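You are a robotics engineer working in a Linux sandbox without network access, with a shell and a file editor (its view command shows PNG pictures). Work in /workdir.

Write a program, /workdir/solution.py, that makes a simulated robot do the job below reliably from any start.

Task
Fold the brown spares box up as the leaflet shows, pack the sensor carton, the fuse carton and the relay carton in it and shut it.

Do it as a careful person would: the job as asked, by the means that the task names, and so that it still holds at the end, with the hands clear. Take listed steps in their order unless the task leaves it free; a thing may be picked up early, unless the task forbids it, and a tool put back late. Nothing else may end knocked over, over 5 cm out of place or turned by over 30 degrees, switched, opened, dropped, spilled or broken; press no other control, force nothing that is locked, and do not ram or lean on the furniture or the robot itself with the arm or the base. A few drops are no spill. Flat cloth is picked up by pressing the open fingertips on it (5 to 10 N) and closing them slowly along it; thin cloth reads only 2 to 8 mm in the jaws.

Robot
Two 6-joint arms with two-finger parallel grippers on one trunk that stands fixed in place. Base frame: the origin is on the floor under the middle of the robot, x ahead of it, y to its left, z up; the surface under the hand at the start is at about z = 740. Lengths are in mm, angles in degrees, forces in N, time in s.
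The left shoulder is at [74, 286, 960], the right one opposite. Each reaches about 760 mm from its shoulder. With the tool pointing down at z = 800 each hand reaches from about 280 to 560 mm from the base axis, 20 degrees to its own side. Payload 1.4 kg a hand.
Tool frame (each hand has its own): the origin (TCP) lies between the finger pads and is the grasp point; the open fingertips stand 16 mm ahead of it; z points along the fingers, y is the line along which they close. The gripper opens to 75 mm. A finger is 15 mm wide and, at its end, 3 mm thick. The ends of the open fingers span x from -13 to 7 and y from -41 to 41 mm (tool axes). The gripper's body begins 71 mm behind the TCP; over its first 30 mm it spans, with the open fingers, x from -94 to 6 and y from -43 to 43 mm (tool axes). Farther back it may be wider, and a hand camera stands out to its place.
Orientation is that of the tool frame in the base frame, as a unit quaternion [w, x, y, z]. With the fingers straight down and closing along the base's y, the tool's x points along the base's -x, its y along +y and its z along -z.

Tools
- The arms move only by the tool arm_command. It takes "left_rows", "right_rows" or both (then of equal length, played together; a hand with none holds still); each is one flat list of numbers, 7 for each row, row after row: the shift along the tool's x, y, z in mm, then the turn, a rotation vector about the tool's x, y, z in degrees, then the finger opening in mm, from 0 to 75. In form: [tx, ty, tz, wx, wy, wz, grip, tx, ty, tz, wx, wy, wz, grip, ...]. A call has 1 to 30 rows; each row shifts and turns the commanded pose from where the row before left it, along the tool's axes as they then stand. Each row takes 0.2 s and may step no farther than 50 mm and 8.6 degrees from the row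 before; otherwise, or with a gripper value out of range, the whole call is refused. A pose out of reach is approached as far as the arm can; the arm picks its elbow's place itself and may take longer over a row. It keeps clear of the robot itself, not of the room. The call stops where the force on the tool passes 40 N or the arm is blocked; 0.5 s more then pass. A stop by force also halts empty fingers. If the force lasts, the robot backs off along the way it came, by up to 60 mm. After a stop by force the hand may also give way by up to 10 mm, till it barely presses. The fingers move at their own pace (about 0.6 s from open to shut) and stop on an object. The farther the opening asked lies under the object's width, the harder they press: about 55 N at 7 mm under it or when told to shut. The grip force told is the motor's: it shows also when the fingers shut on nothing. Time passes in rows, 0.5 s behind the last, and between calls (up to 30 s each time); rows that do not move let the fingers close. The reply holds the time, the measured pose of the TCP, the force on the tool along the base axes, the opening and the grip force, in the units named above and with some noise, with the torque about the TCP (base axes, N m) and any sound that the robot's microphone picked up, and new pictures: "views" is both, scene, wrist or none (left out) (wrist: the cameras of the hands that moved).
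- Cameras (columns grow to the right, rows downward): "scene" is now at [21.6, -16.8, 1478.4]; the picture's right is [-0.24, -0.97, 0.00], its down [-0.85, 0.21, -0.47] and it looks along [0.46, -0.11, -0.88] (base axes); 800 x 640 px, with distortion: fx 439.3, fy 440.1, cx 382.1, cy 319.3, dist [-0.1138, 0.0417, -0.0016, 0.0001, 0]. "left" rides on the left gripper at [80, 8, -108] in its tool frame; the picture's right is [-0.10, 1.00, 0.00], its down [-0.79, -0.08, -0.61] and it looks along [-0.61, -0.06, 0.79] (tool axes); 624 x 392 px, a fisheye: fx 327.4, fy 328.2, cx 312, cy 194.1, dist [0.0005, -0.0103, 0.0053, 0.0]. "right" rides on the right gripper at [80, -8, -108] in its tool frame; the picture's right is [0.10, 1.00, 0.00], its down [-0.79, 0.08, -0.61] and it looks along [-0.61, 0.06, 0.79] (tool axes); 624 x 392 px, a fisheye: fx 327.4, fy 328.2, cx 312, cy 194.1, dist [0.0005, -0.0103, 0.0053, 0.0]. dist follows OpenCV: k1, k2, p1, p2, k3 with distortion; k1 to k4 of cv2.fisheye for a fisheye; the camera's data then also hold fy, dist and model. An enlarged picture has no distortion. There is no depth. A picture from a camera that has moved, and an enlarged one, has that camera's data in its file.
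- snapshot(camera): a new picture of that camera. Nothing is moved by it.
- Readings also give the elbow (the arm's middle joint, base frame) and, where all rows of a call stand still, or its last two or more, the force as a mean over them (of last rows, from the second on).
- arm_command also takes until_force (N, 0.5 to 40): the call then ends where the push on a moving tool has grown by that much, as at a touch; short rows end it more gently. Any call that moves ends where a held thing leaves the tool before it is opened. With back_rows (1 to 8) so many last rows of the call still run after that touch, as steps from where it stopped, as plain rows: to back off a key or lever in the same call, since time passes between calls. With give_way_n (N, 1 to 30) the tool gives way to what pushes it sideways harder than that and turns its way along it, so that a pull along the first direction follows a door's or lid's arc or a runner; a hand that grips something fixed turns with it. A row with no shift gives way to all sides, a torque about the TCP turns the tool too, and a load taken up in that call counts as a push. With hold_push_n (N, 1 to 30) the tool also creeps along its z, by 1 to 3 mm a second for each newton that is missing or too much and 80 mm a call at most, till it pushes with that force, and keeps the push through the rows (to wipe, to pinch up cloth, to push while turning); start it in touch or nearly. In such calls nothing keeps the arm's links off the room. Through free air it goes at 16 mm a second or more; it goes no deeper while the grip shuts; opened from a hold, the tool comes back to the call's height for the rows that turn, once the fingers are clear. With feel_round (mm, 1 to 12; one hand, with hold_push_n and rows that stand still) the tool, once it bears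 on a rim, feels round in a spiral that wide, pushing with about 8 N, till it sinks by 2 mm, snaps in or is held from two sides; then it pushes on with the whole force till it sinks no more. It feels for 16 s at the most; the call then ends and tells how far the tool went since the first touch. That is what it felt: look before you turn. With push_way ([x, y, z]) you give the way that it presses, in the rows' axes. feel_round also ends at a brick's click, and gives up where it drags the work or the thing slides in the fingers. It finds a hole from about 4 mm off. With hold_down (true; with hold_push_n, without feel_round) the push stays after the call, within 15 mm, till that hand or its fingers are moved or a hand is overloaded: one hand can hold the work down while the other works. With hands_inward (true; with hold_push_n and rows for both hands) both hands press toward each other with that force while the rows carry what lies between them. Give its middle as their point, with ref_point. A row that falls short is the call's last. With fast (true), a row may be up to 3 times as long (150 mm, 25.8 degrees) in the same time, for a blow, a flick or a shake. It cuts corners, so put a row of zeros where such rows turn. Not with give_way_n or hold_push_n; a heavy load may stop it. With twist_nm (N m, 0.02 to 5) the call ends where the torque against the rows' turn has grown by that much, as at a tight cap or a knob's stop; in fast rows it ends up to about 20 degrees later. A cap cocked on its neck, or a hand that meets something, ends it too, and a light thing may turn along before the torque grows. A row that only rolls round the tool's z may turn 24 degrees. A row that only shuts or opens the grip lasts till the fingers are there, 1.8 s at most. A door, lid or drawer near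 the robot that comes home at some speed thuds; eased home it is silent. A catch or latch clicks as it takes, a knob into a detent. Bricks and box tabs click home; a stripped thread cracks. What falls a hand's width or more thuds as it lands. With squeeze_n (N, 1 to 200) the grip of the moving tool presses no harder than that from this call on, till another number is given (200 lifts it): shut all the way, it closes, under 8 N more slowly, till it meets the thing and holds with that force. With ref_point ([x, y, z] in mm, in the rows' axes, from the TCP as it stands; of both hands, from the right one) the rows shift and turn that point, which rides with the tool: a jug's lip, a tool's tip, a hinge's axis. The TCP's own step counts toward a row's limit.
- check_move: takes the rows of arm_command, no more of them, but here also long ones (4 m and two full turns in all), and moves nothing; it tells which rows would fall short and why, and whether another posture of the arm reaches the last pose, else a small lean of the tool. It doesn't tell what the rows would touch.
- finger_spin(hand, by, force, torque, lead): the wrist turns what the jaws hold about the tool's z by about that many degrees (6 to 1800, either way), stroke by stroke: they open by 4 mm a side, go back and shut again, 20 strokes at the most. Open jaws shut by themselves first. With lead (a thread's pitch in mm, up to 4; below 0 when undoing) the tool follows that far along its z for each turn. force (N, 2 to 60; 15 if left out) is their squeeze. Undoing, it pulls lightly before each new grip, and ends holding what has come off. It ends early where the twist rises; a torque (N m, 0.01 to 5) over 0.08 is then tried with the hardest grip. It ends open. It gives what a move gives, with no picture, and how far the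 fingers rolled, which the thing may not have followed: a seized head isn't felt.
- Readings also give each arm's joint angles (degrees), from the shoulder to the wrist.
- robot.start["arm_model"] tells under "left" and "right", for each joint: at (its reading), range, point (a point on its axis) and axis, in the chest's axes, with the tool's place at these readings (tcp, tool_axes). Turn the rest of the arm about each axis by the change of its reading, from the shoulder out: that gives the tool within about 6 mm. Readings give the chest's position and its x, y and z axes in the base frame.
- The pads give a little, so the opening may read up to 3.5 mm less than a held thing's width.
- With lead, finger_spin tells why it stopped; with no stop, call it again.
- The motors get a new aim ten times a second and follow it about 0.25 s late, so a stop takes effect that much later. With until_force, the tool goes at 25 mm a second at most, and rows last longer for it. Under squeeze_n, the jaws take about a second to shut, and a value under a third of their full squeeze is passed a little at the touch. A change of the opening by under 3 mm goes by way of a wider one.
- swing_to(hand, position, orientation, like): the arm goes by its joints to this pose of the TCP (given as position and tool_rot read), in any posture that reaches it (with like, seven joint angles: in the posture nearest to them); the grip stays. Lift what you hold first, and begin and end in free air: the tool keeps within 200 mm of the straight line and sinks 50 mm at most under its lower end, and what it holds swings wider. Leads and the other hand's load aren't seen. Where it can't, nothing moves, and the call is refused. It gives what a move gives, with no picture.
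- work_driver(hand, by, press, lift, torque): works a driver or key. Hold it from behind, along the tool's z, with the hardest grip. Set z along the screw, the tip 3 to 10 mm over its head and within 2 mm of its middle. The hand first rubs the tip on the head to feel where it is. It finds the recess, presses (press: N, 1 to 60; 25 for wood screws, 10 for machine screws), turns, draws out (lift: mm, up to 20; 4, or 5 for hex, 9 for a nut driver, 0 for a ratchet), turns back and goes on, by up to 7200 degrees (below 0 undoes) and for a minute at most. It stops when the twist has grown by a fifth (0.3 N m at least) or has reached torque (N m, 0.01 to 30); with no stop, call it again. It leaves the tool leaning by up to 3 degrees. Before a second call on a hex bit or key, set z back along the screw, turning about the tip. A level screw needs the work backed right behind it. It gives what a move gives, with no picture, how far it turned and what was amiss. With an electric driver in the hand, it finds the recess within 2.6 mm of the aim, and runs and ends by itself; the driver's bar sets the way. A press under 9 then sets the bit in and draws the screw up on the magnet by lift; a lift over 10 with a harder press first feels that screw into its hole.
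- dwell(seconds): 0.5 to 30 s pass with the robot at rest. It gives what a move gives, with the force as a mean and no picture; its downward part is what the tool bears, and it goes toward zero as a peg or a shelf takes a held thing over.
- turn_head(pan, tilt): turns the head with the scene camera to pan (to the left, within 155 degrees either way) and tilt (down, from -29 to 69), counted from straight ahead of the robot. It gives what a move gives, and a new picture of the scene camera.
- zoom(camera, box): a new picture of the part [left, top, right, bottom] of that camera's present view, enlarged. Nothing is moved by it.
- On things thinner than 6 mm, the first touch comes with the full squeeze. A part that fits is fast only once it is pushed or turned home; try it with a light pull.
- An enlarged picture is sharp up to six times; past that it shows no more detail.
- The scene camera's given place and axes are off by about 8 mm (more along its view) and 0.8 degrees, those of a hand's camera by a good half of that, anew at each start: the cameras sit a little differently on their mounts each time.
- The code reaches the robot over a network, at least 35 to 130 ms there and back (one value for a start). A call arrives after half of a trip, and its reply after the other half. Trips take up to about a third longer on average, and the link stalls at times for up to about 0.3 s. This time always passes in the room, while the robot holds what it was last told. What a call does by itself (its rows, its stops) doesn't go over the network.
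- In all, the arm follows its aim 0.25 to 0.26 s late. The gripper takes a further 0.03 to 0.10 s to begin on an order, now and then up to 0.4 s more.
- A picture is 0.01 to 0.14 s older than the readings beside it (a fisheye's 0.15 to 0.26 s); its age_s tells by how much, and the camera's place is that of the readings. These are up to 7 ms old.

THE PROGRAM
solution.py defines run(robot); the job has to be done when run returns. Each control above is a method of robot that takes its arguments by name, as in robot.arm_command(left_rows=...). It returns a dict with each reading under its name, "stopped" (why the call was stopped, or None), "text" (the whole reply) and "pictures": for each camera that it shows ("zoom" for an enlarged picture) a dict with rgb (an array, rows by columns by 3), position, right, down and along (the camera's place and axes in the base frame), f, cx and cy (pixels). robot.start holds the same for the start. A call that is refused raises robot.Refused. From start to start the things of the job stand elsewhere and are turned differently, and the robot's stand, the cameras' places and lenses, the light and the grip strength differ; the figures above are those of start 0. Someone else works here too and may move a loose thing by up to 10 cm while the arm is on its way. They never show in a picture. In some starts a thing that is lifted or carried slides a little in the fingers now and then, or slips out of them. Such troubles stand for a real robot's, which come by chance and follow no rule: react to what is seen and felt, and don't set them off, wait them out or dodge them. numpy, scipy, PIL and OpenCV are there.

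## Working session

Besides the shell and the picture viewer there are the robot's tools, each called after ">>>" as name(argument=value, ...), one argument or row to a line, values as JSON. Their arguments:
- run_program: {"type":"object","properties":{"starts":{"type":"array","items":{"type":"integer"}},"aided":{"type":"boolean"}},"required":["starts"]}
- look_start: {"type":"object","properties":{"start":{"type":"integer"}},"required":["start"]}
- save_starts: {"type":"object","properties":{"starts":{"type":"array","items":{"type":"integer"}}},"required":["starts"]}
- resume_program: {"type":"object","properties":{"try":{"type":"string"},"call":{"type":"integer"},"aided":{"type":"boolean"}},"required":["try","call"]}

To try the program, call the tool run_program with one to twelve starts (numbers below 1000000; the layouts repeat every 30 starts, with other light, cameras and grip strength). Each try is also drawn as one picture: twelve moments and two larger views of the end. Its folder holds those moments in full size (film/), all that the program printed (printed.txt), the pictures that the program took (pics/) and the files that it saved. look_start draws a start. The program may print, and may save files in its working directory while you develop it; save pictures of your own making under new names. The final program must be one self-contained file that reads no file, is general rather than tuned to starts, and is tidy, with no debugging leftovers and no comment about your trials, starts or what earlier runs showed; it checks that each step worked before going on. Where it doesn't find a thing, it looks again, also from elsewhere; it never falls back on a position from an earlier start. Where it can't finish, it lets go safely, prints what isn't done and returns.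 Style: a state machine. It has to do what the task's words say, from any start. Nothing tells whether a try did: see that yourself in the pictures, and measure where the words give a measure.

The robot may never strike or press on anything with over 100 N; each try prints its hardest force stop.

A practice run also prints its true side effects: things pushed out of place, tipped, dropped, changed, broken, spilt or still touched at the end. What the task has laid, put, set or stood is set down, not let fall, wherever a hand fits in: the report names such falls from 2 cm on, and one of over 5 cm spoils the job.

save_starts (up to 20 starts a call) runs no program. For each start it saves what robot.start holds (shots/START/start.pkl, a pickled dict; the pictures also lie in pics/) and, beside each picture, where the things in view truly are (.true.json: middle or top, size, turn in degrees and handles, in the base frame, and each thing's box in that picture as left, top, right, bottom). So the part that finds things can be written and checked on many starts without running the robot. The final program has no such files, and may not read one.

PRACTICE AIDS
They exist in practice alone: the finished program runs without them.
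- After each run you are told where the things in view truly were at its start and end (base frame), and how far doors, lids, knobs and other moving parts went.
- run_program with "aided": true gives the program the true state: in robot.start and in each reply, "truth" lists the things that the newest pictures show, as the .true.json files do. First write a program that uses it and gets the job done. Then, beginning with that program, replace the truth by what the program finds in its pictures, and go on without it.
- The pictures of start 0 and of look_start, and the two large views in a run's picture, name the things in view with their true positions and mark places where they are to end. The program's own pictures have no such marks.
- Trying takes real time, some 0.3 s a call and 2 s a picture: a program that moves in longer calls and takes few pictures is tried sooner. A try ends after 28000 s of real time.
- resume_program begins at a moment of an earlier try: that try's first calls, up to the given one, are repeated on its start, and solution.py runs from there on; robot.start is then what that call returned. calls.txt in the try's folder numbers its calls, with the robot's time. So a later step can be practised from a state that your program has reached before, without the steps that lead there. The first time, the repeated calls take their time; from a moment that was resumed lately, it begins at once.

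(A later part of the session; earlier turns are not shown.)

View /workdir/pics/a.png

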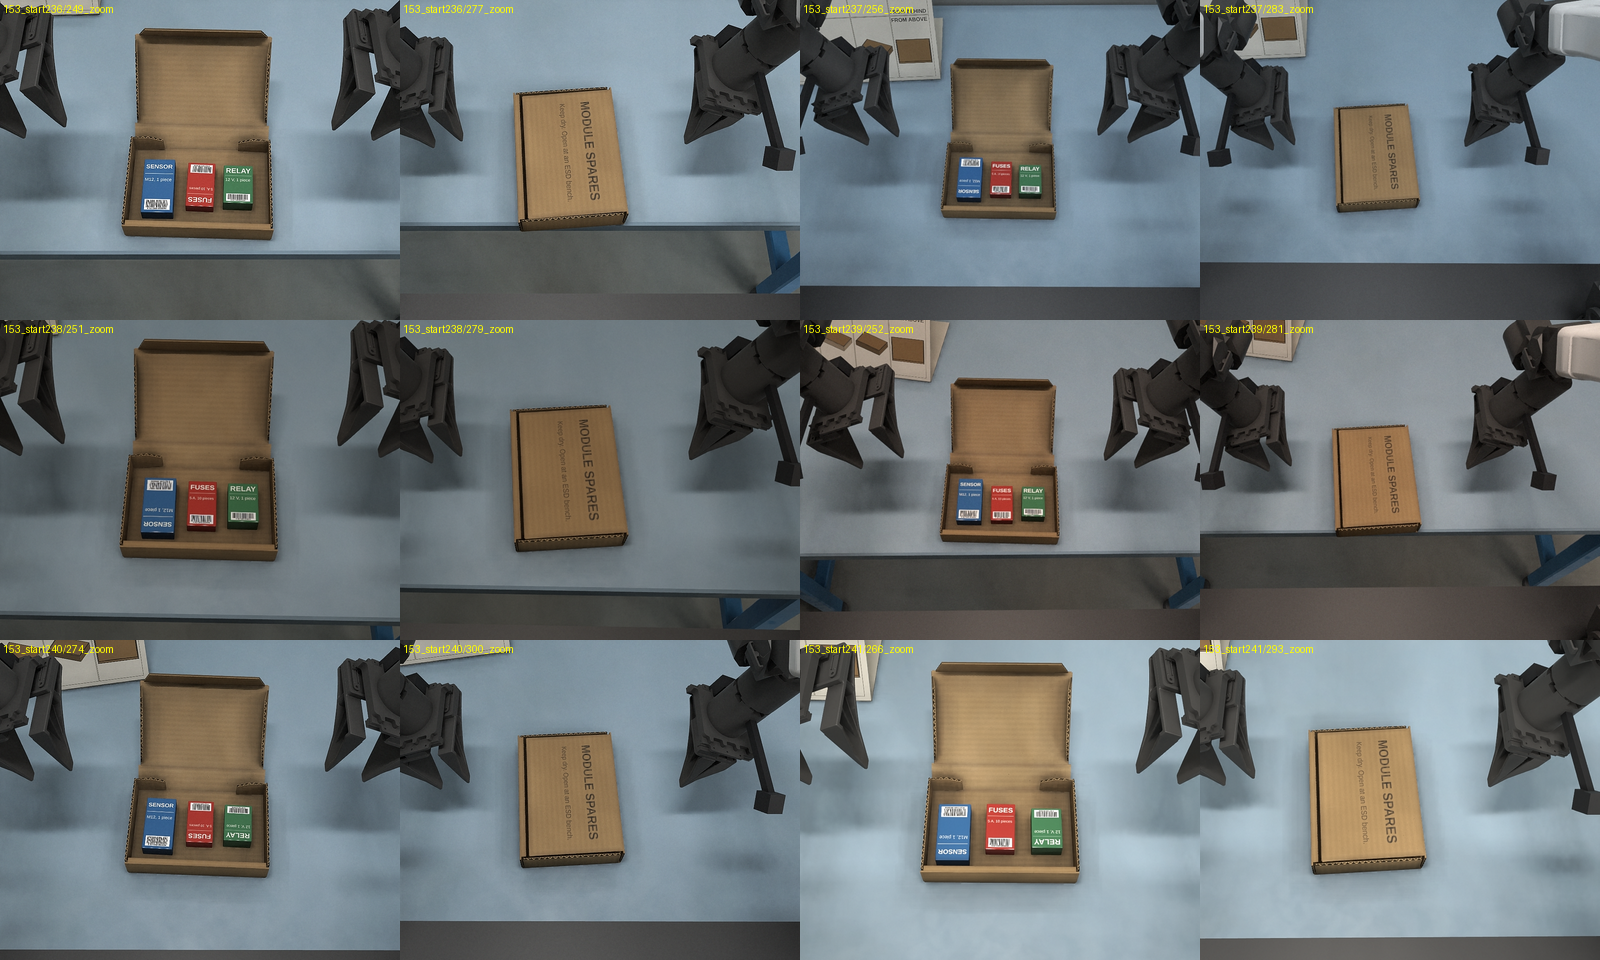

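View /workdir/pics/b.png

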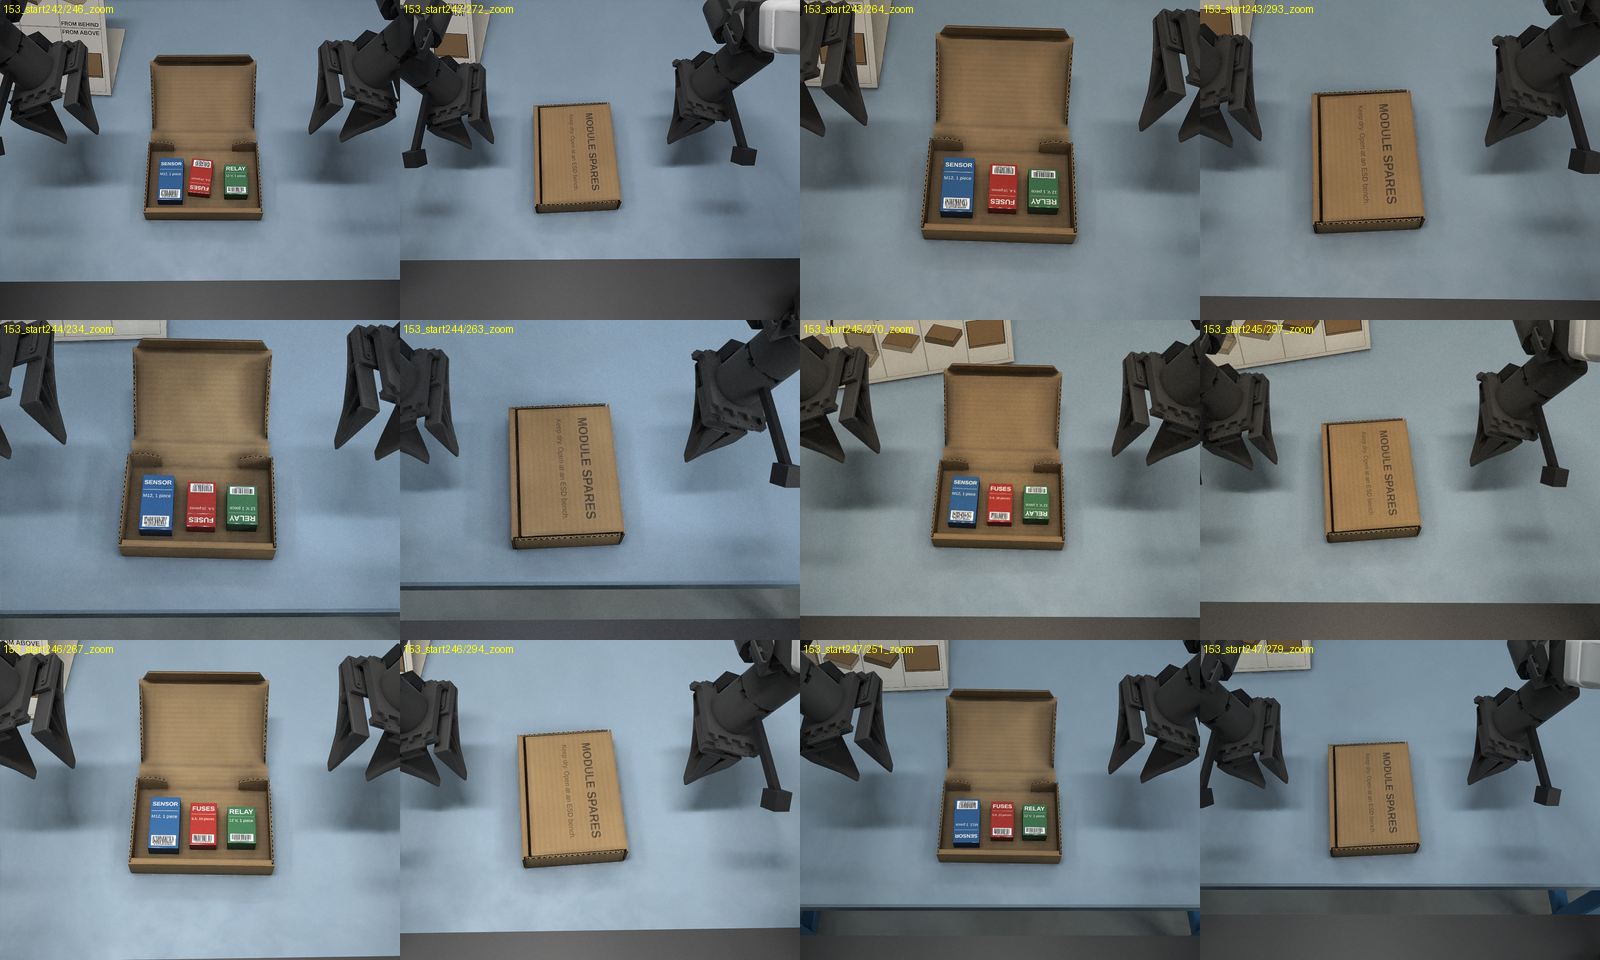

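```bash
cd /workdir && ls runs/153_start243 && grep -n -i -B4 -A4 "blocked" runs/153_start243/calls.txt | cut -c1-300; for s in 236 237 238 247; do grep -n -i "force" runs/153_start$s/calls.txt | cut -c1-220; done; grep -c "held thing" runs/153_start*/calls.txt
```

```text
calls.txt
film
film.png
pics
printed.txt
solution.py
runs/153_start236/calls.txt:0
runs/153_start237/calls.txt:0
runs/153_start238/calls.txt:0
runs/153_start239/calls.txt:0
runs/153_start240/calls.txt:0
runs/153_start241/calls.txt:0
runs/153_start242/calls.txt:0
runs/153_start243/calls.txt:0
runs/153_start244/calls.txt:0
runs/153_start245/calls.txt:0
runs/153_start246/calls.txt:0
runs/153_start247/calls.txt:0
```

>>> run_program(
  starts=[248,249,250,251,252,253,254,255,256,257,258,259],
)

```text
start 248: the program ran to its end; ended at 775 s after 247 calls; force stops 0; side effects: none; picture: runs/154_start248/film.png
truly, at the start (base frame, mm): brown spares box middle [470.0, -125.0, 741.0], turned -124.0 degrees; sensor carton middle [250.0, 122.0, 752.0], turned -170.0 degrees; brown spares box inside top [472.0, -126.0, 743.0], turned -124.0 degrees; fuse carton middle [269.0, -208.0, 750.0], turned 63.0 degrees; relay carton middle [415.0, -357.0, 753.0], turned 130.0 degrees; brown spares box right side middle [403.0, -225.0, 741.0], turned to 0.0 degrees (shut 90.0, open 0.0); brown spares box inner wall middle [358.0, -49.0, 741.0], turned to 0.0 degrees (shut 90.0, open 0.0); brown spares box right back ear middle [477.0, -275.0, 741.0], turned to 0.0 degrees (shut 90.0, open 0.0); brown spares box right front ear middle [327.0, -173.0, 741.0], turned to 0.0 degrees (shut 90.0, open 0.0); brown spares box wall top middle [377.0, -61.0, 741.0], turned to -0.0 degrees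 (shut 90.0, open 0.0); brown spares box front wall middle [395.0, -74.0, 741.0], turned to -0.0 degrees (shut 90.0, open 0.0); brown spares box left front ear middle [462.0, 26.0, 741.0], turned to 0.0 degrees (shut 90.0, open 0.0); brown spares box right lid wing middle [556.0, -317.0, 741.0], turned to 0.0 degrees (shut 90.0, open 0.0); brown spares box back wall middle [545.0, -176.0, 741.0], turned to -0.0 degrees (shut 90.0, open 0.0); brown spares box lid middle [616.0, -224.0, 741.0], turned to 0.0 degrees (shut 90.0, open 0.0); brown spares box left side middle [538.0, -25.0, 741.0], turned to 0.0 degrees (shut 90.0, open 0.0)
truly, at the end (base frame, mm): brown spares box middle [390.0, -20.0, 741.0], turned -177.0 degrees; sensor carton middle [447.0, -17.0, 755.0], turned -177.0 degrees; brown spares box inside top [390.0, -21.0, 743.0], turned -177.0 degrees; fuse carton middle [385.0, -17.0, 753.0], turned 3.0 degrees; relay carton middle [329.0, -17.0, 756.0], turned 3.0 degrees; brown spares box wall top middle [387.0, 49.0, 780.0], turned to 84.4 degrees (shut 90.0, open 0.0); brown spares box front wall middle [387.0, 52.0, 761.0], turned to 89.2 degrees (shut 90.0, open 0.0); brown spares box back wall middle [394.0, -92.0, 761.0], turned to 86.7 degrees (shut 90.0, open 0.0); brown spares box inner wall middle [387.0, 45.0, 762.0], turned to 94.5 degrees (shut 90.0, open 0.0); brown spares box lid flap middle [387.0, 40.0, 764.0], turned to 85.6 degrees (shut 90.0, open 0.0); brown spares box right back ear middle [314.0, -92.0, 761.0], turned to 89.3 degrees (shut 90.0, open 0.0); brown spares box right front ear middle [309.0, 45.0, 761.0], turned to 89.5 degrees (shut 90.0, open 0.0); brown spares box left back ear middle [474.0, -84.0, 761.0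], turned to 89.3 degrees (shut 90.0, open 0.0); brown spares box lid middle [391.0, -27.0, 779.0], turned to 93.6 degrees (shut 90.0, open 0.0); brown spares box right lid wing middle [296.0, -29.0, 765.0], turned to 98.0 degrees (shut 90.0, open 0.0); brown spares box right side middle [289.0, -25.0, 761.0], turned to 89.0 degrees (shut 90.0, open 0.0)
truly, parts that move: brown spares box right side turns from 90 (shut) to 0 (open) degrees: 0 at the start, -0.1 to 158.8 on the way, 89 at the end; brown spares box inner wall turns from 90 (shut) to 0 (open) degrees: 0 at the start, 0 to 108.4 on the way, 94.5 at the end; brown spares box right back ear turns from 90 (shut) to 0 (open) degrees: 0 at the start, -72.9 to 158.6 on the way, 89.3 at the end; brown spares box right front ear turns from 90 (shut) to 0 (open) degrees: 0 at the start, -72.9 to 159.8 on the way, 89.5 at the end; brown spares box wall top turns from 90 (shut) to 0 (open) degrees: -0 at the start, -0 to 98.7 on the way, 84.4 at the end; brown spares box front wall turns from 90 (shut) to 0 (open) degrees: -0 at the start, -0.1 to 91.1 on the way, 89.2 at the end; brown spares box left front ear turns from 90 (shut) to 0 (open) degrees: 0 at the start, -75.4 to 157.2 on the way, 89.5 at the end; brown spares box right lid wing turns from 90 (shut) to 0 (open) degrees: 0 at the start, 0 to 170.8 on the way, 98 at the end
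The box is folded, packed and shut.

start 249: the program ran to its end; ended at 731 s after 235 calls; force stops 1, the hardest at 40 N; side effects: none; picture: runs/154_start249/film.png
truly, at the start (base frame, mm): brown spares box middle [382.0, -9.0, 741.0], turned -100.0 degrees; sensor carton middle [440.0, 360.0, 752.0], turned -113.0 degrees; brown spares box inside top [383.0, -9.0, 743.0], turned -100.0 degrees; fuse carton middle [457.0, -315.0, 750.0], turned -175.0 degrees; relay carton middle [311.0, -227.0, 753.0], turned 16.0 degrees; brown spares box left front ear middle [312.0, 126.0, 741.0], turned to 0.0 degrees (shut 90.0, open 0.0); brown spares box right side middle [361.0, -127.0, 741.0], turned to 0.0 degrees (shut 90.0, open 0.0); brown spares box left side middle [403.0, 110.0, 741.0], turned to 0.0 degrees (shut 90.0, open 0.0); brown spares box right back ear middle [449.0, -143.0, 741.0], turned to 0.0 degrees (shut 90.0, open 0.0); brown spares box front wall middle [292.0, 7.0, 741.0], turned to -0.0 degrees (shut 90.0, open 0.0); brown spares box wall top middle [270.0, 11.0, 741.0], turned to -0.0 degrees (shut 90.0, open 0.0); brown spares box inner wall middle [249.0, 15.0, 741.0], turned to -0.0 degrees (shut 90.0, open 0.0); brown spares box right front ear middle [271.0, -111.0, 741.0], turned to 0.0 degrees (shut 90.0, open 0.0); brown spares box left back ear middle [491.0, 94.0, 741.0], turned to 0.0 degrees (shut 90.0, open 0.0); brown spares box right lid wing middle [538.0, -149.0, 741.0], turned to 0.0 degrees (shut 90.0, open 0.0); brown spares box back wall middle [471.0, -24.0, 741.0], turned to -0.0 degrees (shut 90.0, open 0.0)
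truly, at the end (base frame, mm): brown spares box middle [378.0, -10.0, 741.0], turned -175.0 degrees; sensor carton middle [434.0, -5.0, 755.0], turned -175.0 degrees; brown spares box inside top [378.0, -12.0, 743.0], turned -175.0 degrees; fuse carton middle [378.0, -12.0, 753.0], turned 4.0 degrees; relay carton middle [321.0, -17.0, 756.0], turned -176.0 degrees; brown spares box wall top middle [372.0, 58.0, 780.0], turned to 86.7 degrees (shut 90.0, open 0.0); brown spares box front wall middle [372.0, 61.0, 761.0], turned to 89.2 degrees (shut 90.0, open 0.0); brown spares box inner wall middle [373.0, 54.0, 761.0], turned to 92.2 degrees (shut 90.0, open 0.0); brown spares box back wall middle [384.0, -83.0, 761.0], turned to 86.8 degrees (shut 90.0, open 0.0); brown spares box lid flap middle [373.0, 50.0, 763.0], turned to 85.2 degrees (shut 90.0, open 0.0); brown spares box right back ear middle [304.0, -85.0, 760.0], turned to 89.3 degrees (shut 90.0, open 0.0); brown spares box lid middle [379.0, -17.0, 778.0], turned to 94.0 degrees (shut 90.0, open 0.0); brown spares box left back ear middle [463.0, -72.0, 761.0], turned to 89.2 degrees (shut 90.0, open 0.0); brown spares box right lid wing middle [284.0, -23.0, 765.0], turned to 98.4 degrees (shut 90.0, open 0.0); brown spares box right side middle [277.0, -18.0, 761.0], turned to 91.4 degrees (shut 90.0, open 0.0); brown spares box left lid wing middle [473.0, -7.0, 764.0], turned to 97.5 degrees (shut 90.0, open 0.0)
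truly, parts that move: brown spares box left front ear turns from 90 (shut) to 0 (open) degrees: 0 at the start, -73.6 to 156.9 on the way, 89.5 at the end; brown spares box right side turns from 90 (shut) to 0 (open) degrees: 0 at the start, -0.1 to 159.4 on the way, 91.4 at the end; brown spares box left side turns from 90 (shut) to 0 (open) degrees: 0 at the start, -0.1 to 159 on the way, 89.1 at the end; brown spares box right back ear turns from 90 (shut) to 0 (open) degrees: 0 at the start, -75 to 154.6 on the way, 89.3 at the end; brown spares box front wall turns from 90 (shut) to 0 (open) degrees: -0 at the start, -0 to 90.9 on the way, 89.2 at the end; brown spares box wall top turns from 90 (shut) to 0 (open) degrees: -0 at the start, -0 to 98.1 on the way, 86.7 at the end; brown spares box inner wall turns from 90 (shut) to 0 (open) degrees: -0 at the start, -0 to 108.8 on the way, 92.2 at the end; brown spares box right front ear turns from 90 (shut) to 0 (open) degrees: 0 at the start, -75.1 to 151 on the way, 89.5 at the end
The box is folded, packed and shut.

start 250: the program ran to its end; ended at 800 s after 252 calls; force stops 0; side effects: none; picture: runs/154_start250/film.png
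truly, at the start (base frame, mm): brown spares box middle [468.0, -1.0, 741.0], turned 99.0 degrees; sensor carton middle [363.0, 292.0, 752.0], turned -50.0 degrees; brown spares box inside top [467.0, -1.0, 743.0], turned 99.0 degrees; fuse carton middle [691.0, -123.0, 750.0], turned 164.0 degrees; relay carton middle [591.0, -241.0, 753.0], turned 159.0 degrees; brown spares box left lid wing middle [310.0, -140.0, 741.0], turned to 0.0 degrees (shut 90.0, open 0.0); brown spares box right back ear middle [360.0, 103.0, 741.0], turned to 0.0 degrees (shut 90.0, open 0.0); brown spares box left back ear middle [399.0, -135.0, 741.0], turned to 0.0 degrees (shut 90.0, open 0.0); brown spares box right side middle [449.0, 118.0, 741.0], turned to 0.0 degrees (shut 90.0, open 0.0); brown spares box right lid wing middle [274.0, 79.0, 741.0], turned to 0.0 degrees (shut 90.0, open 0.0); brown spares box left side middle [488.0, -120.0, 741.0], turned to 0.0 degrees (shut 90.0, open 0.0); brown spares box lid middle [294.0, -30.0, 741.0], turned to -0.0 degrees (shut 90.0, open 0.0); brown spares box back wall middle [379.0, -16.0, 741.0], turned to -0.0 degrees (shut 90.0, open 0.0); brown spares box right front ear middle [539.0, 132.0, 741.0], turned to 0.0 degrees (shut 90.0, open 0.0); brown spares box lid flap middle [214.0, -43.0, 741.0], turned to -0.0 degrees (shut 90.0, open 0.0); brown spares box left front ear middle [578.0, -105.0, 741.0], turned to 0.0 degrees (shut 90.0, open 0.0)
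truly, at the end (base frame, mm): brown spares box middle [389.0, -5.0, 741.0], turned -177.0 degrees; sensor carton middle [448.0, -4.0, 755.0], turned -176.0 degrees; brown spares box inside top [389.0, -6.0, 743.0], turned -177.0 degrees; fuse carton middle [384.0, -7.0, 753.0], turned 3.0 degrees; brown spares box wall top middle [386.0, 64.0, 780.0], turned to 85.8 degrees (shut 90.0, open 0.0); brown spares box front wall middle [386.0, 67.0, 761.0], turned to 89.2 degrees (shut 90.0, open 0.0); brown spares box inner wall middle [386.0, 60.0, 761.0], turned to 93.1 degrees (shut 90.0, open 0.0); brown spares box lid flap middle [386.0, 56.0, 763.0], turned to 85.3 degrees (shut 90.0, open 0.0); brown spares box back wall middle [392.0, -77.0, 761.0], turned to 86.8 degrees (shut 90.0, open 0.0); brown spares box right back ear middle [313.0, -77.0, 760.0], turned to 89.3 degrees (shut 90.0, open 0.0); brown spares box left front ear middle [464.0, 67.0, 761.0], turned to 89.5 degrees (shut 90.0, open 0.0); brown spares box left back ear middle [472.0, -69.0, 761.0], turned to 89.2 degrees (shut 90.0, open 0.0); brown spares box lid middle [389.0, -12.0, 779.0], turned to 94.0 degrees (shut 90.0, open 0.0); brown spares box right lid wing middle [294.0, -14.0, 765.0], turned to 98.5 degrees (shut 90.0, open 0.0); brown spares box right side middle [288.0, -9.0, 761.0], turned to 91.7 degrees (shut 90.0, open 0.0); brown spares box left lid wing middle [484.0, -5.0, 765.0], turned to 97.2 degrees (shut 90.0, open 0.0)
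truly, parts that move: brown spares box left lid wing turns from 90 (shut) to 0 (open) degrees: 0 at the start, 0 to 170.6 on the way, 97.2 at the end; brown spares box right back ear turns from 90 (shut) to 0 (open) degrees: 0 at the start, -74.6 to 157.9 on the way, 89.3 at the end; brown spares box left back ear turns from 90 (shut) to 0 (open) degrees: 0 at the start, -73.1 to 159.6 on the way, 89.2 at the end; brown spares box right side turns from 90 (shut) to 0 (open) degrees: 0 at the start, -0.1 to 159.3 on the way, 91.7 at the end; brown spares box right lid wing turns from 90 (shut) to 0 (open) degrees: 0 at the start, 0 to 172 on the way, 98.5 at the end; brown spares box left side turns from 90 (shut) to 0 (open) degrees: 0 at the start, -0.1 to 158.9 on the way, 89.1 at the end; brown spares box lid turns from 90 (shut) to 0 (open) degrees: -0 at the start, -0.6 to 94 on the way, 94 at the end; brown spares box back wall turns from 90 (shut) to 0 (open) degrees: -0 at the start, -0.6 to 90.7 on the way, 86.8 at the end
The box is folded, packed and shut.

start 251: the program ran to its end; ended at 740 s after 237 calls; force stops 0; side effects: none; picture: runs/154_start251/film.png
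truly, at the start (base frame, mm): brown spares box middle [390.0, 86.0, 741.0], turned -112.0 degrees; sensor carton middle [274.0, 386.0, 752.0], turned 165.0 degrees; brown spares box inside top [392.0, 86.0, 743.0], turned -112.0 degrees; fuse carton middle [317.0, -132.0, 750.0], turned -161.0 degrees; relay carton middle [444.0, -100.0, 753.0], turned -93.0 degrees; brown spares box left front ear middle [351.0, 233.0, 741.0], turned to -0.0 degrees (shut 90.0, open 0.0); brown spares box right side middle [345.0, -25.0, 741.0], turned to 0.0 degrees (shut 90.0, open 0.0); brown spares box right back ear middle [428.0, -59.0, 741.0], turned to 0.0 degrees (shut 90.0, open 0.0); brown spares box right front ear middle [260.0, 10.0, 741.0], turned to 0.0 degrees (shut 90.0, open 0.0); brown spares box left side middle [436.0, 198.0, 741.0], turned to 0.0 degrees (shut 90.0, open 0.0); brown spares box wall top middle [286.0, 129.0, 741.0], turned to -0.0 degrees (shut 90.0, open 0.0); brown spares box front wall middle [306.0, 121.0, 741.0], turned to -0.0 degrees (shut 90.0, open 0.0); brown spares box inner wall middle [265.0, 138.0, 741.0], turned to -0.0 degrees (shut 90.0, open 0.0); brown spares box right lid wing middle [514.0, -84.0, 741.0], turned to 0.0 degrees (shut 90.0, open 0.0); brown spares box back wall middle [474.0, 52.0, 741.0], turned to -0.0 degrees (shut 90.0, open 0.0); brown spares box left back ear middle [519.0, 164.0, 741.0], turned to 0.0 degrees (shut 90.0, open 0.0)
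truly, at the end (base frame, mm): brown spares box middle [395.0, -9.0, 741.0], turned -178.0 degrees; sensor carton middle [455.0, -9.0, 755.0], turned 3.0 degrees; brown spares box inside top [395.0, -10.0, 743.0], turned -178.0 degrees; brown spares box wall top middle [392.0, 60.0, 780.0], turned to 84.5 degrees (shut 90.0, open 0.0); brown spares box front wall middle [392.0, 63.0, 761.0], turned to 89.2 degrees (shut 90.0, open 0.0); brown spares box back wall middle [397.0, -81.0, 761.0], turned to 86.7 degrees (shut 90.0, open 0.0); brown spares box inner wall middle [392.0, 56.0, 762.0], turned to 94.4 degrees (shut 90.0, open 0.0); brown spares box lid flap middle [392.0, 52.0, 764.0], turned to 85.5 degrees (shut 90.0, open 0.0); brown spares box right back ear middle [318.0, -80.0, 760.0], turned to 89.3 degrees (shut 90.0, open 0.0); brown spares box right front ear middle [314.0, 57.0, 760.0], turned to 89.5 degrees (shut 90.0, open 0.0); brown spares box left front ear middle [470.0, 63.0, 761.0], turned to 89.5 degrees (shut 90.0, open 0.0); brown spares box left back ear middle [477.0, -74.0, 761.0], turned to 89.2 degrees (shut 90.0, open 0.0); brown spares box lid middle [395.0, -16.0, 779.0], turned to 93.7 degrees (shut 90.0, open 0.0); brown spares box right lid wing middle [300.0, -17.0, 765.0], turned to 98.3 degrees (shut 90.0, open 0.0); brown spares box right side middle [294.0, -12.0, 761.0], turned to 90.9 degrees (shut 90.0, open 0.0); brown spares box left lid wing middle [490.0, -9.0, 765.0], turned to 95.7 degrees (shut 90.0, open 0.0)
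truly, parts that move: brown spares box left front ear turns from 90 (shut) to 0 (open) degrees: -0 at the start, -73.5 to 158.2 on the way, 89.5 at the end; brown spares box right side turns from 90 (shut) to 0 (open) degrees: 0 at the start, -0.1 to 158.6 on the way, 90.9 at the end; brown spares box right back ear turns from 90 (shut) to 0 (open) degrees: 0 at the start, -72.4 to 158.9 on the way, 89.3 at the end; brown spares box right front ear turns from 90 (shut) to 0 (open) degrees: 0 at the start, -72.4 to 158.6 on the way, 89.5 at the end; brown spares box left side turns from 90 (shut) to 0 (open) degrees: 0 at the start, 0 to 159 on the way, 89 at the end; brown spares box wall top turns from 90 (shut) to 0 (open) degrees: -0 at the start, -0 to 97.8 on the way, 84.5 at the end; brown spares box front wall turns from 90 (shut) to 0 (open) degrees: -0 at the start, -0.1 to 90.9 on the way, 89.2 at the end; brown spares box inner wall turns from 90 (shut) to 0 (open) degrees: -0 at the start, -0 to 109.6 on the way, 94.4 at the end
The box is folded, packed and shut.

start 252: the program ran to its end; ended at 741 s after 234 calls; force stops 0; side effects: none; picture: runs/154_start252/film.png
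truly, at the start (base frame, mm): brown spares box middle [470.0, 123.0, 741.0], turned -108.0 degrees; sensor carton middle [376.0, 368.0, 752.0], turned -40.0 degrees; brown spares box inside top [472.0, 122.0, 743.0], turned -108.0 degrees; fuse carton middle [466.0, -108.0, 750.0], turned 29.0 degrees; relay carton middle [610.0, -134.0, 753.0], turned -172.0 degrees; brown spares box inner wall middle [342.0, 164.0, 741.0], turned to 0.0 degrees (shut 90.0, open 0.0); brown spares box wall top middle [363.0, 158.0, 741.0], turned to -0.0 degrees (shut 90.0, open 0.0); brown spares box front wall middle [384.0, 151.0, 741.0], turned to -0.0 degrees (shut 90.0, open 0.0); brown spares box left front ear middle [420.0, 266.0, 741.0], turned to 0.0 degrees (shut 90.0, open 0.0); brown spares box left side middle [507.0, 238.0, 741.0], turned to 0.0 degrees (shut 90.0, open 0.0); brown spares box right front ear middle [346.0, 37.0, 741.0], turned to 0.0 degrees (shut 90.0, open 0.0); brown spares box right side middle [433.0, 8.0, 741.0], turned to 0.0 degrees (shut 90.0, open 0.0); brown spares box back wall middle [557.0, 95.0, 741.0], turned to -0.0 degrees (shut 90.0, open 0.0); brown spares box left back ear middle [593.0, 210.0, 741.0], turned to 0.0 degrees (shut 90.0, open 0.0); brown spares box right back ear middle [519.0, -19.0, 741.0], turned to 0.0 degrees (shut 90.0, open 0.0); brown spares box lid middle [638.0, 69.0, 741.0], turned to 0.0 degrees (shut 90.0, open 0.0)
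truly, at the end (base frame, mm): brown spares box middle [388.0, -16.0, 741.0], turned -177.0 degrees; sensor carton middle [447.0, -13.0, 755.0], turned -176.0 degrees; brown spares box inside top [388.0, -18.0, 743.0], turned -177.0 degrees; brown spares box wall top middle [384.0, 52.0, 780.0], turned to 84.9 degrees (shut 90.0, open 0.0); brown spares box front wall middle [384.0, 55.0, 761.0], turned to 89.2 degrees (shut 90.0, open 0.0); brown spares box back wall middle [393.0, -89.0, 761.0], turned to 86.8 degrees (shut 90.0, open 0.0); brown spares box inner wall middle [384.0, 48.0, 762.0], turned to 93.9 degrees (shut 90.0, open 0.0); brown spares box lid flap middle [385.0, 44.0, 763.0], turned to 85.5 degrees (shut 90.0, open 0.0); brown spares box lid middle [389.0, -23.0, 779.0], turned to 93.8 degrees (shut 90.0, open 0.0); brown spares box right lid wing middle [294.0, -27.0, 765.0], turned to 98.9 degrees (shut 90.0, open 0.0); brown spares box right side middle [288.0, -22.0, 761.0], turned to 91.6 degrees (shut 90.0, open 0.0); brown spares box left lid wing middle [483.0, -15.0, 765.0], turned to 98.4 degrees (shut 90.0, open 0.0); brown spares box left side middle [490.0, -10.0, 761.0], turned to 89.0 degrees (shut 90.0, open 0.0)
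truly, parts that move: brown spares box inner wall turns from 90 (shut) to 0 (open) degrees: 0 at the start, 0 to 109.2 on the way, 93.9 at the end; brown spares box wall top turns from 90 (shut) to 0 (open) degrees: -0 at the start, -0 to 97.5 on the way, 84.9 at the end; brown spares box front wall turns from 90 (shut) to 0 (open) degrees: -0 at the start, -0.1 to 90.8 on the way, 89.2 at the end; brown spares box left front ear turns from 90 (shut) to 0 (open) degrees: 0 at the start, -75 to 152.3 on the way, 89.8 at the end; brown spares box left side turns from 90 (shut) to 0 (open) degrees: 0 at the start, -0.1 to 159.4 on the way, 89 at the end; brown spares box right front ear turns from 90 (shut) to 0 (open) degrees: 0 at the start, -74.3 to 155.4 on the way, 89.5 at the end; brown spares box right side turns from 90 (shut) to 0 (open) degrees: 0 at the start, -0.1 to 159.2 on the way, 91.6 at the end; brown spares box back wall turns from 90 (shut) to 0 (open) degrees: -0 at the start, -0.6 to 90.7 on the way, 86.8 at the end
The box is folded, packed and shut.

start 253: the program ran to its end; ended at 723 s after 231 calls; force stops 0; side effects: none; picture: runs/154_start253/film.png
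truly, at the start (base frame, mm): brown spares box middle [342.0, 37.0, 741.0], turned -112.0 degrees; sensor carton middle [415.0, 300.0, 752.0], turned -85.0 degrees; brown spares box inside top [343.0, 36.0, 743.0], turned -112.0 degrees; fuse carton middle [324.0, -243.0, 750.0], turned 96.0 degrees; relay carton middle [446.0, -262.0, 753.0], turned -41.0 degrees; brown spares box front wall middle [257.0, 70.0, 741.0], turned to -0.0 degrees (shut 90.0, open 0.0); brown spares box left front ear middle [301.0, 183.0, 741.0], turned to 0.0 degrees (shut 90.0, open 0.0); brown spares box wall top middle [236.0, 79.0, 741.0], turned to -0.0 degrees (shut 90.0, open 0.0); brown spares box left side middle [386.0, 149.0, 741.0], turned to 0.0 degrees (shut 90.0, open 0.0); brown spares box inner wall middle [216.0, 87.0, 741.0], turned to 0.0 degrees (shut 90.0, open 0.0); brown spares box right side middle [297.0, -75.0, 741.0], turned to 0.0 degrees (shut 90.0, open 0.0); brown spares box back wall middle [426.0, 3.0, 741.0], turned to -0.0 degrees (shut 90.0, open 0.0); brown spares box left back ear middle [470.0, 115.0, 741.0], turned to 0.0 degrees (shut 90.0, open 0.0); brown spares box right back ear middle [381.0, -108.0, 741.0], turned to 0.0 degrees (shut 90.0, open 0.0); brown spares box right front ear middle [212.0, -41.0, 741.0], turned to 0.0 degrees (shut 90.0, open 0.0); brown spares box right lid wing middle [466.0, -133.0, 741.0], turned to 0.0 degrees (shut 90.0, open 0.0)
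truly, at the end (base frame, mm): brown spares box middle [370.0, 3.0, 741.0], turned -176.0 degrees; sensor carton middle [430.0, 4.0, 755.0], turned -175.0 degrees; brown spares box inside top [370.0, 1.0, 743.0], turned -176.0 degrees; relay carton middle [314.0, 3.0, 756.0], turned -176.0 degrees; brown spares box wall top middle [365.0, 71.0, 780.0], turned to 83.8 degrees (shut 90.0, open 0.0); brown spares box back wall middle [375.0, -70.0, 761.0], turned to 86.9 degrees (shut 90.0, open 0.0); brown spares box front wall middle [365.0, 75.0, 761.0], turned to 89.2 degrees (shut 90.0, open 0.0); brown spares box inner wall middle [366.0, 67.0, 762.0], turned to 95.1 degrees (shut 90.0, open 0.0); brown spares box right back ear middle [295.0, -71.0, 760.0], turned to 89.3 degrees (shut 90.0, open 0.0); brown spares box lid flap middle [366.0, 63.0, 759.0], turned to 84.0 degrees (shut 90.0, open 0.0); brown spares box left front ear middle [443.0, 76.0, 761.0], turned to 89.5 degrees (shut 90.0, open 0.0); brown spares box lid middle [370.0, -4.0, 777.0], turned to 95.4 degrees (shut 90.0, open 0.0); brown spares box left back ear middle [454.0, -60.0, 760.0], turned to 89.2 degrees (shut 90.0, open 0.0); brown spares box right lid wing middle [275.0, -9.0, 763.0], turned to 98.4 degrees (shut 90.0, open 0.0); brown spares box right side middle [269.0, -4.0, 761.0], turned to 91.0 degrees (shut 90.0, open 0.0); brown spares box left lid wing middle [465.0, 4.0, 763.0], turned to 97.1 degrees (shut 90.0, open 0.0)
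truly, parts that move: brown spares box front wall turns from 90 (shut) to 0 (open) degrees: -0 at the start, -0.2 to 91 on the way, 89.2 at the end; brown spares box left front ear turns from 90 (shut) to 0 (open) degrees: 0 at the start, -76.8 to 160.2 on the way, 89.5 at the end; brown spares box wall top turns from 90 (shut) to 0 (open) degrees: -0 at the start, -0 to 97.7 on the way, 83.8 at the end; brown spares box left side turns from 90 (shut) to 0 (open) degrees: 0 at the start, 0 to 160 on the way, 89.5 at the end; brown spares box inner wall turns from 90 (shut) to 0 (open) degrees: 0 at the start, 0 to 109 on the way, 95.1 at the end; brown spares box right side turns from 90 (shut) to 0 (open) degrees: 0 at the start, -0.1 to 159.2 on the way, 91 at the end; brown spares box back wall turns from 90 (shut) to 0 (open) degrees: -0 at the start, -0.6 to 90.7 on the way, 86.9 at the end; brown spares box left back ear turns from 90 (shut) to 0 (open) degrees: 0 at the start, -76.8 to 154.4 on the way, 89.2 at the end
The box is folded, packed and shut.

start 254: the program ran to its end; ended at 787 s after 253 calls; force stops 0; side effects: none; picture: runs/154_start254/film.png
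truly, at the start (base frame, mm): brown spares box middle [446.0, -124.0, 741.0], turned -121.0 degrees; sensor carton middle [210.0, 111.0, 752.0], turned 157.0 degrees; brown spares box inside top [447.0, -125.0, 743.0], turned -121.0 degrees; fuse carton middle [212.0, -181.0, 750.0], turned -153.0 degrees; relay carton middle [322.0, -339.0, 753.0], turned -50.0 degrees; brown spares box right front ear middle [305.0, -180.0, 741.0], turned to 0.0 degrees (shut 90.0, open 0.0); brown spares box inner wall middle [330.0, -55.0, 741.0], turned to 0.0 degrees (shut 90.0, open 0.0); brown spares box right side middle [384.0, -228.0, 741.0], turned to 0.0 degrees (shut 90.0, open 0.0); brown spares box wall top middle [349.0, -66.0, 741.0], turned to -0.0 degrees (shut 90.0, open 0.0); brown spares box front wall middle [368.0, -78.0, 741.0], turned to -0.0 degrees (shut 90.0, open 0.0); brown spares box left front ear middle [429.0, 26.0, 741.0], turned to 0.0 degrees (shut 90.0, open 0.0); brown spares box right back ear middle [461.0, -274.0, 741.0], turned to 0.0 degrees (shut 90.0, open 0.0); brown spares box back wall middle [524.0, -171.0, 741.0], turned to -0.0 degrees (shut 90.0, open 0.0); brown spares box left side middle [508.0, -21.0, 741.0], turned to 0.0 degrees (shut 90.0, open 0.0); brown spares box right lid wing middle [542.0, -311.0, 741.0], turned to 0.0 degrees (shut 90.0, open 0.0); brown spares box lid middle [597.0, -215.0, 741.0], turned to 0.0 degrees (shut 90.0, open 0.0)
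truly, at the end (base frame, mm): brown spares box middle [387.0, -16.0, 741.0], turned -176.0 degrees; sensor carton middle [445.0, -13.0, 755.0], turned 3.0 degrees; brown spares box inside top [388.0, -17.0, 743.0], turned -176.0 degrees; relay carton middle [328.0, -18.0, 756.0], turned -177.0 degrees; brown spares box wall top middle [383.0, 53.0, 780.0], turned to 84.7 degrees (shut 90.0, open 0.0); brown spares box front wall middle [383.0, 56.0, 761.0], turned to 89.2 degrees (shut 90.0, open 0.0); brown spares box inner wall middle [383.0, 49.0, 762.0], turned to 94.2 degrees (shut 90.0, open 0.0); brown spares box back wall middle [392.0, -88.0, 761.0], turned to 86.8 degrees (shut 90.0, open 0.0); brown spares box lid flap middle [384.0, 45.0, 761.0], turned to 84.8 degrees (shut 90.0, open 0.0); brown spares box right back ear middle [312.0, -89.0, 761.0], turned to 89.2 degrees (shut 90.0, open 0.0); brown spares box right front ear middle [305.0, 48.0, 761.0], turned to 89.5 degrees (shut 90.0, open 0.0); brown spares box left front ear middle [461.0, 58.0, 761.0], turned to 89.5 degrees (shut 90.0, open 0.0); brown spares box lid middle [388.0, -23.0, 778.0], turned to 94.5 degrees (shut 90.0, open 0.0); brown spares box left back ear middle [472.0, -79.0, 761.0], turned to 89.2 degrees (shut 90.0, open 0.0); brown spares box right lid wing middle [293.0, -27.0, 764.0], turned to 98.1 degrees (shut 90.0, open 0.0); brown spares box right side middle [286.0, -22.0, 761.0], turned to 89.3 degrees (shut 90.0, open 0.0)
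truly, parts that move: brown spares box right front ear turns from 90 (shut) to 0 (open) degrees: 0 at the start, -75.1 to 157.1 on the way, 89.5 at the end; brown spares box inner wall turns from 90 (shut) to 0 (open) degrees: 0 at the start, 0 to 112.8 on the way, 94.2 at the end; brown spares box right side turns from 90 (shut) to 0 (open) degrees: 0 at the start, -0.1 to 159.4 on the way, 89.3 at the end; brown spares box wall top turns from 90 (shut) to 0 (open) degrees: -0 at the start, -0 to 97.8 on the way, 84.7 at the end; brown spares box front wall turns from 90 (shut) to 0 (open) degrees: -0 at the start, -0 to 90.7 on the way, 89.2 at the end; brown spares box left front ear turns from 90 (shut) to 0 (open) degrees: 0 at the start, -75.8 to 163.7 on the way, 89.5 at the end; brown spares box right back ear turns from 90 (shut) to 0 (open) degrees: 0 at the start, -75 to 155.2 on the way, 89.2 at the end; brown spares box back wall turns from 90 (shut) to 0 (open) degrees: -0 at the start, -0.6 to 90.7 on the way, 86.8 at the end
The box is folded, packed and shut.

start 255: the program ran to its end; ended at 752 s after 245 calls; force stops 0; side effects: none; picture: runs/154_start255/film.png
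truly, at the start (base frame, mm): brown spares box middle [402.0, -108.0, 741.0], turned -97.0 degrees; sensor carton middle [477.0, 306.0, 752.0], turned 137.0 degrees; brown spares box inside top [403.0, -108.0, 743.0], turned -97.0 degrees; fuse carton middle [332.0, -350.0, 750.0], turned 82.0 degrees; relay carton middle [401.0, -439.0, 753.0], turned 15.0 degrees; brown spares box right front ear middle [296.0, -216.0, 741.0], turned to 0.0 degrees (shut 90.0, open 0.0); brown spares box left front ear middle [325.0, 23.0, 741.0], turned to 0.0 degrees (shut 90.0, open 0.0); brown spares box right side middle [387.0, -227.0, 741.0], turned to 0.0 degrees (shut 90.0, open 0.0); brown spares box inner wall middle [268.0, -91.0, 741.0], turned to 0.0 degrees (shut 90.0, open 0.0); brown spares box left side middle [416.0, 12.0, 741.0], turned to 0.0 degrees (shut 90.0, open 0.0); brown spares box wall top middle [289.0, -94.0, 741.0], turned to -0.0 degrees (shut 90.0, open 0.0); brown spares box front wall middle [312.0, -97.0, 741.0], turned to -0.0 degrees (shut 90.0, open 0.0); brown spares box right back ear middle [477.0, -238.0, 741.0], turned to 0.0 degrees (shut 90.0, open 0.0); brown spares box back wall middle [492.0, -118.0, 741.0], turned to -0.0 degrees (shut 90.0, open 0.0); brown spares box left back ear middle [506.0, 1.0, 741.0], turned to 0.0 degrees (shut 90.0, open 0.0); brown spares box right lid wing middle [566.0, -239.0, 741.0], turned to 0.0 degrees (shut 90.0, open 0.0)
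truly, at the end (base frame, mm): brown spares box middle [397.0, -23.0, 741.0], turned -174.0 degrees; sensor carton middle [456.0, -18.0, 755.0], turned 6.0 degrees; brown spares box inside top [397.0, -25.0, 743.0], turned -174.0 degrees; fuse carton middle [394.0, -20.0, 753.0], turned 7.0 degrees; brown spares box wall top middle [390.0, 45.0, 780.0], turned to 85.0 degrees (shut 90.0, open 0.0); brown spares box front wall middle [390.0, 48.0, 761.0], turned to 89.2 degrees (shut 90.0, open 0.0); brown spares box inner wall middle [391.0, 41.0, 762.0], turned to 93.9 degrees (shut 90.0, open 0.0); brown spares box lid flap middle [391.0, 37.0, 764.0], turned to 85.8 degrees (shut 90.0, open 0.0); brown spares box back wall middle [404.0, -96.0, 761.0], turned to 86.7 degrees (shut 90.0, open 0.0); brown spares box right back ear middle [324.0, -99.0, 761.0], turned to 89.3 degrees (shut 90.0, open 0.0); brown spares box right front ear middle [312.0, 37.0, 761.0], turned to 89.5 degrees (shut 90.0, open 0.0); brown spares box left front ear middle [468.0, 52.0, 761.0], turned to 89.5 degrees (shut 90.0, open 0.0); brown spares box lid middle [398.0, -30.0, 779.0], turned to 93.4 degrees (shut 90.0, open 0.0); brown spares box left back ear middle [483.0, -84.0, 761.0], turned to 89.3 degrees (shut 90.0, open 0.0); brown spares box right lid wing middle [303.0, -37.0, 765.0], turned to 98.7 degrees (shut 90.0, open 0.0); brown spares box right side middle [296.0, -33.0, 761.0], turned to 88.9 degrees (shut 90.0, open 0.0)
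truly, parts that move: brown spares box right front ear turns from 90 (shut) to 0 (open) degrees: 0 at the start, -71.8 to 159.6 on the way, 89.5 at the end; brown spares box left front ear turns from 90 (shut) to 0 (open) degrees: 0 at the start, -72.5 to 161.9 on the way, 89.5 at the end; brown spares box right side turns from 90 (shut) to 0 (open) degrees: 0 at the start, -0.1 to 158.5 on the way, 88.9 at the end; brown spares box inner wall turns from 90 (shut) to 0 (open) degrees: 0 at the start, 0 to 109.1 on the way, 93.9 at the end; brown spares box left side turns from 90 (shut) to 0 (open) degrees: 0 at the start, -0.1 to 158.7 on the way, 88.9 at the end; brown spares box wall top turns from 90 (shut) to 0 (open) degrees: -0 at the start, -0 to 98.3 on the way, 85 at the end; brown spares box front wall turns from 90 (shut) to 0 (open) degrees: -0 at the start, -0.1 to 90.7 on the way, 89.2 at the end; brown spares box right back ear turns from 90 (shut) to 0 (open) degrees: 0 at the start, -71.7 to 155.4 on the way, 89.3 at the end
The box is folded, packed and shut.

start 256: the program ran to its end; ended at 742 s after 243 calls; force stops 1, the hardest at 40 N; side effects: none; picture: runs/154_start256/film.png
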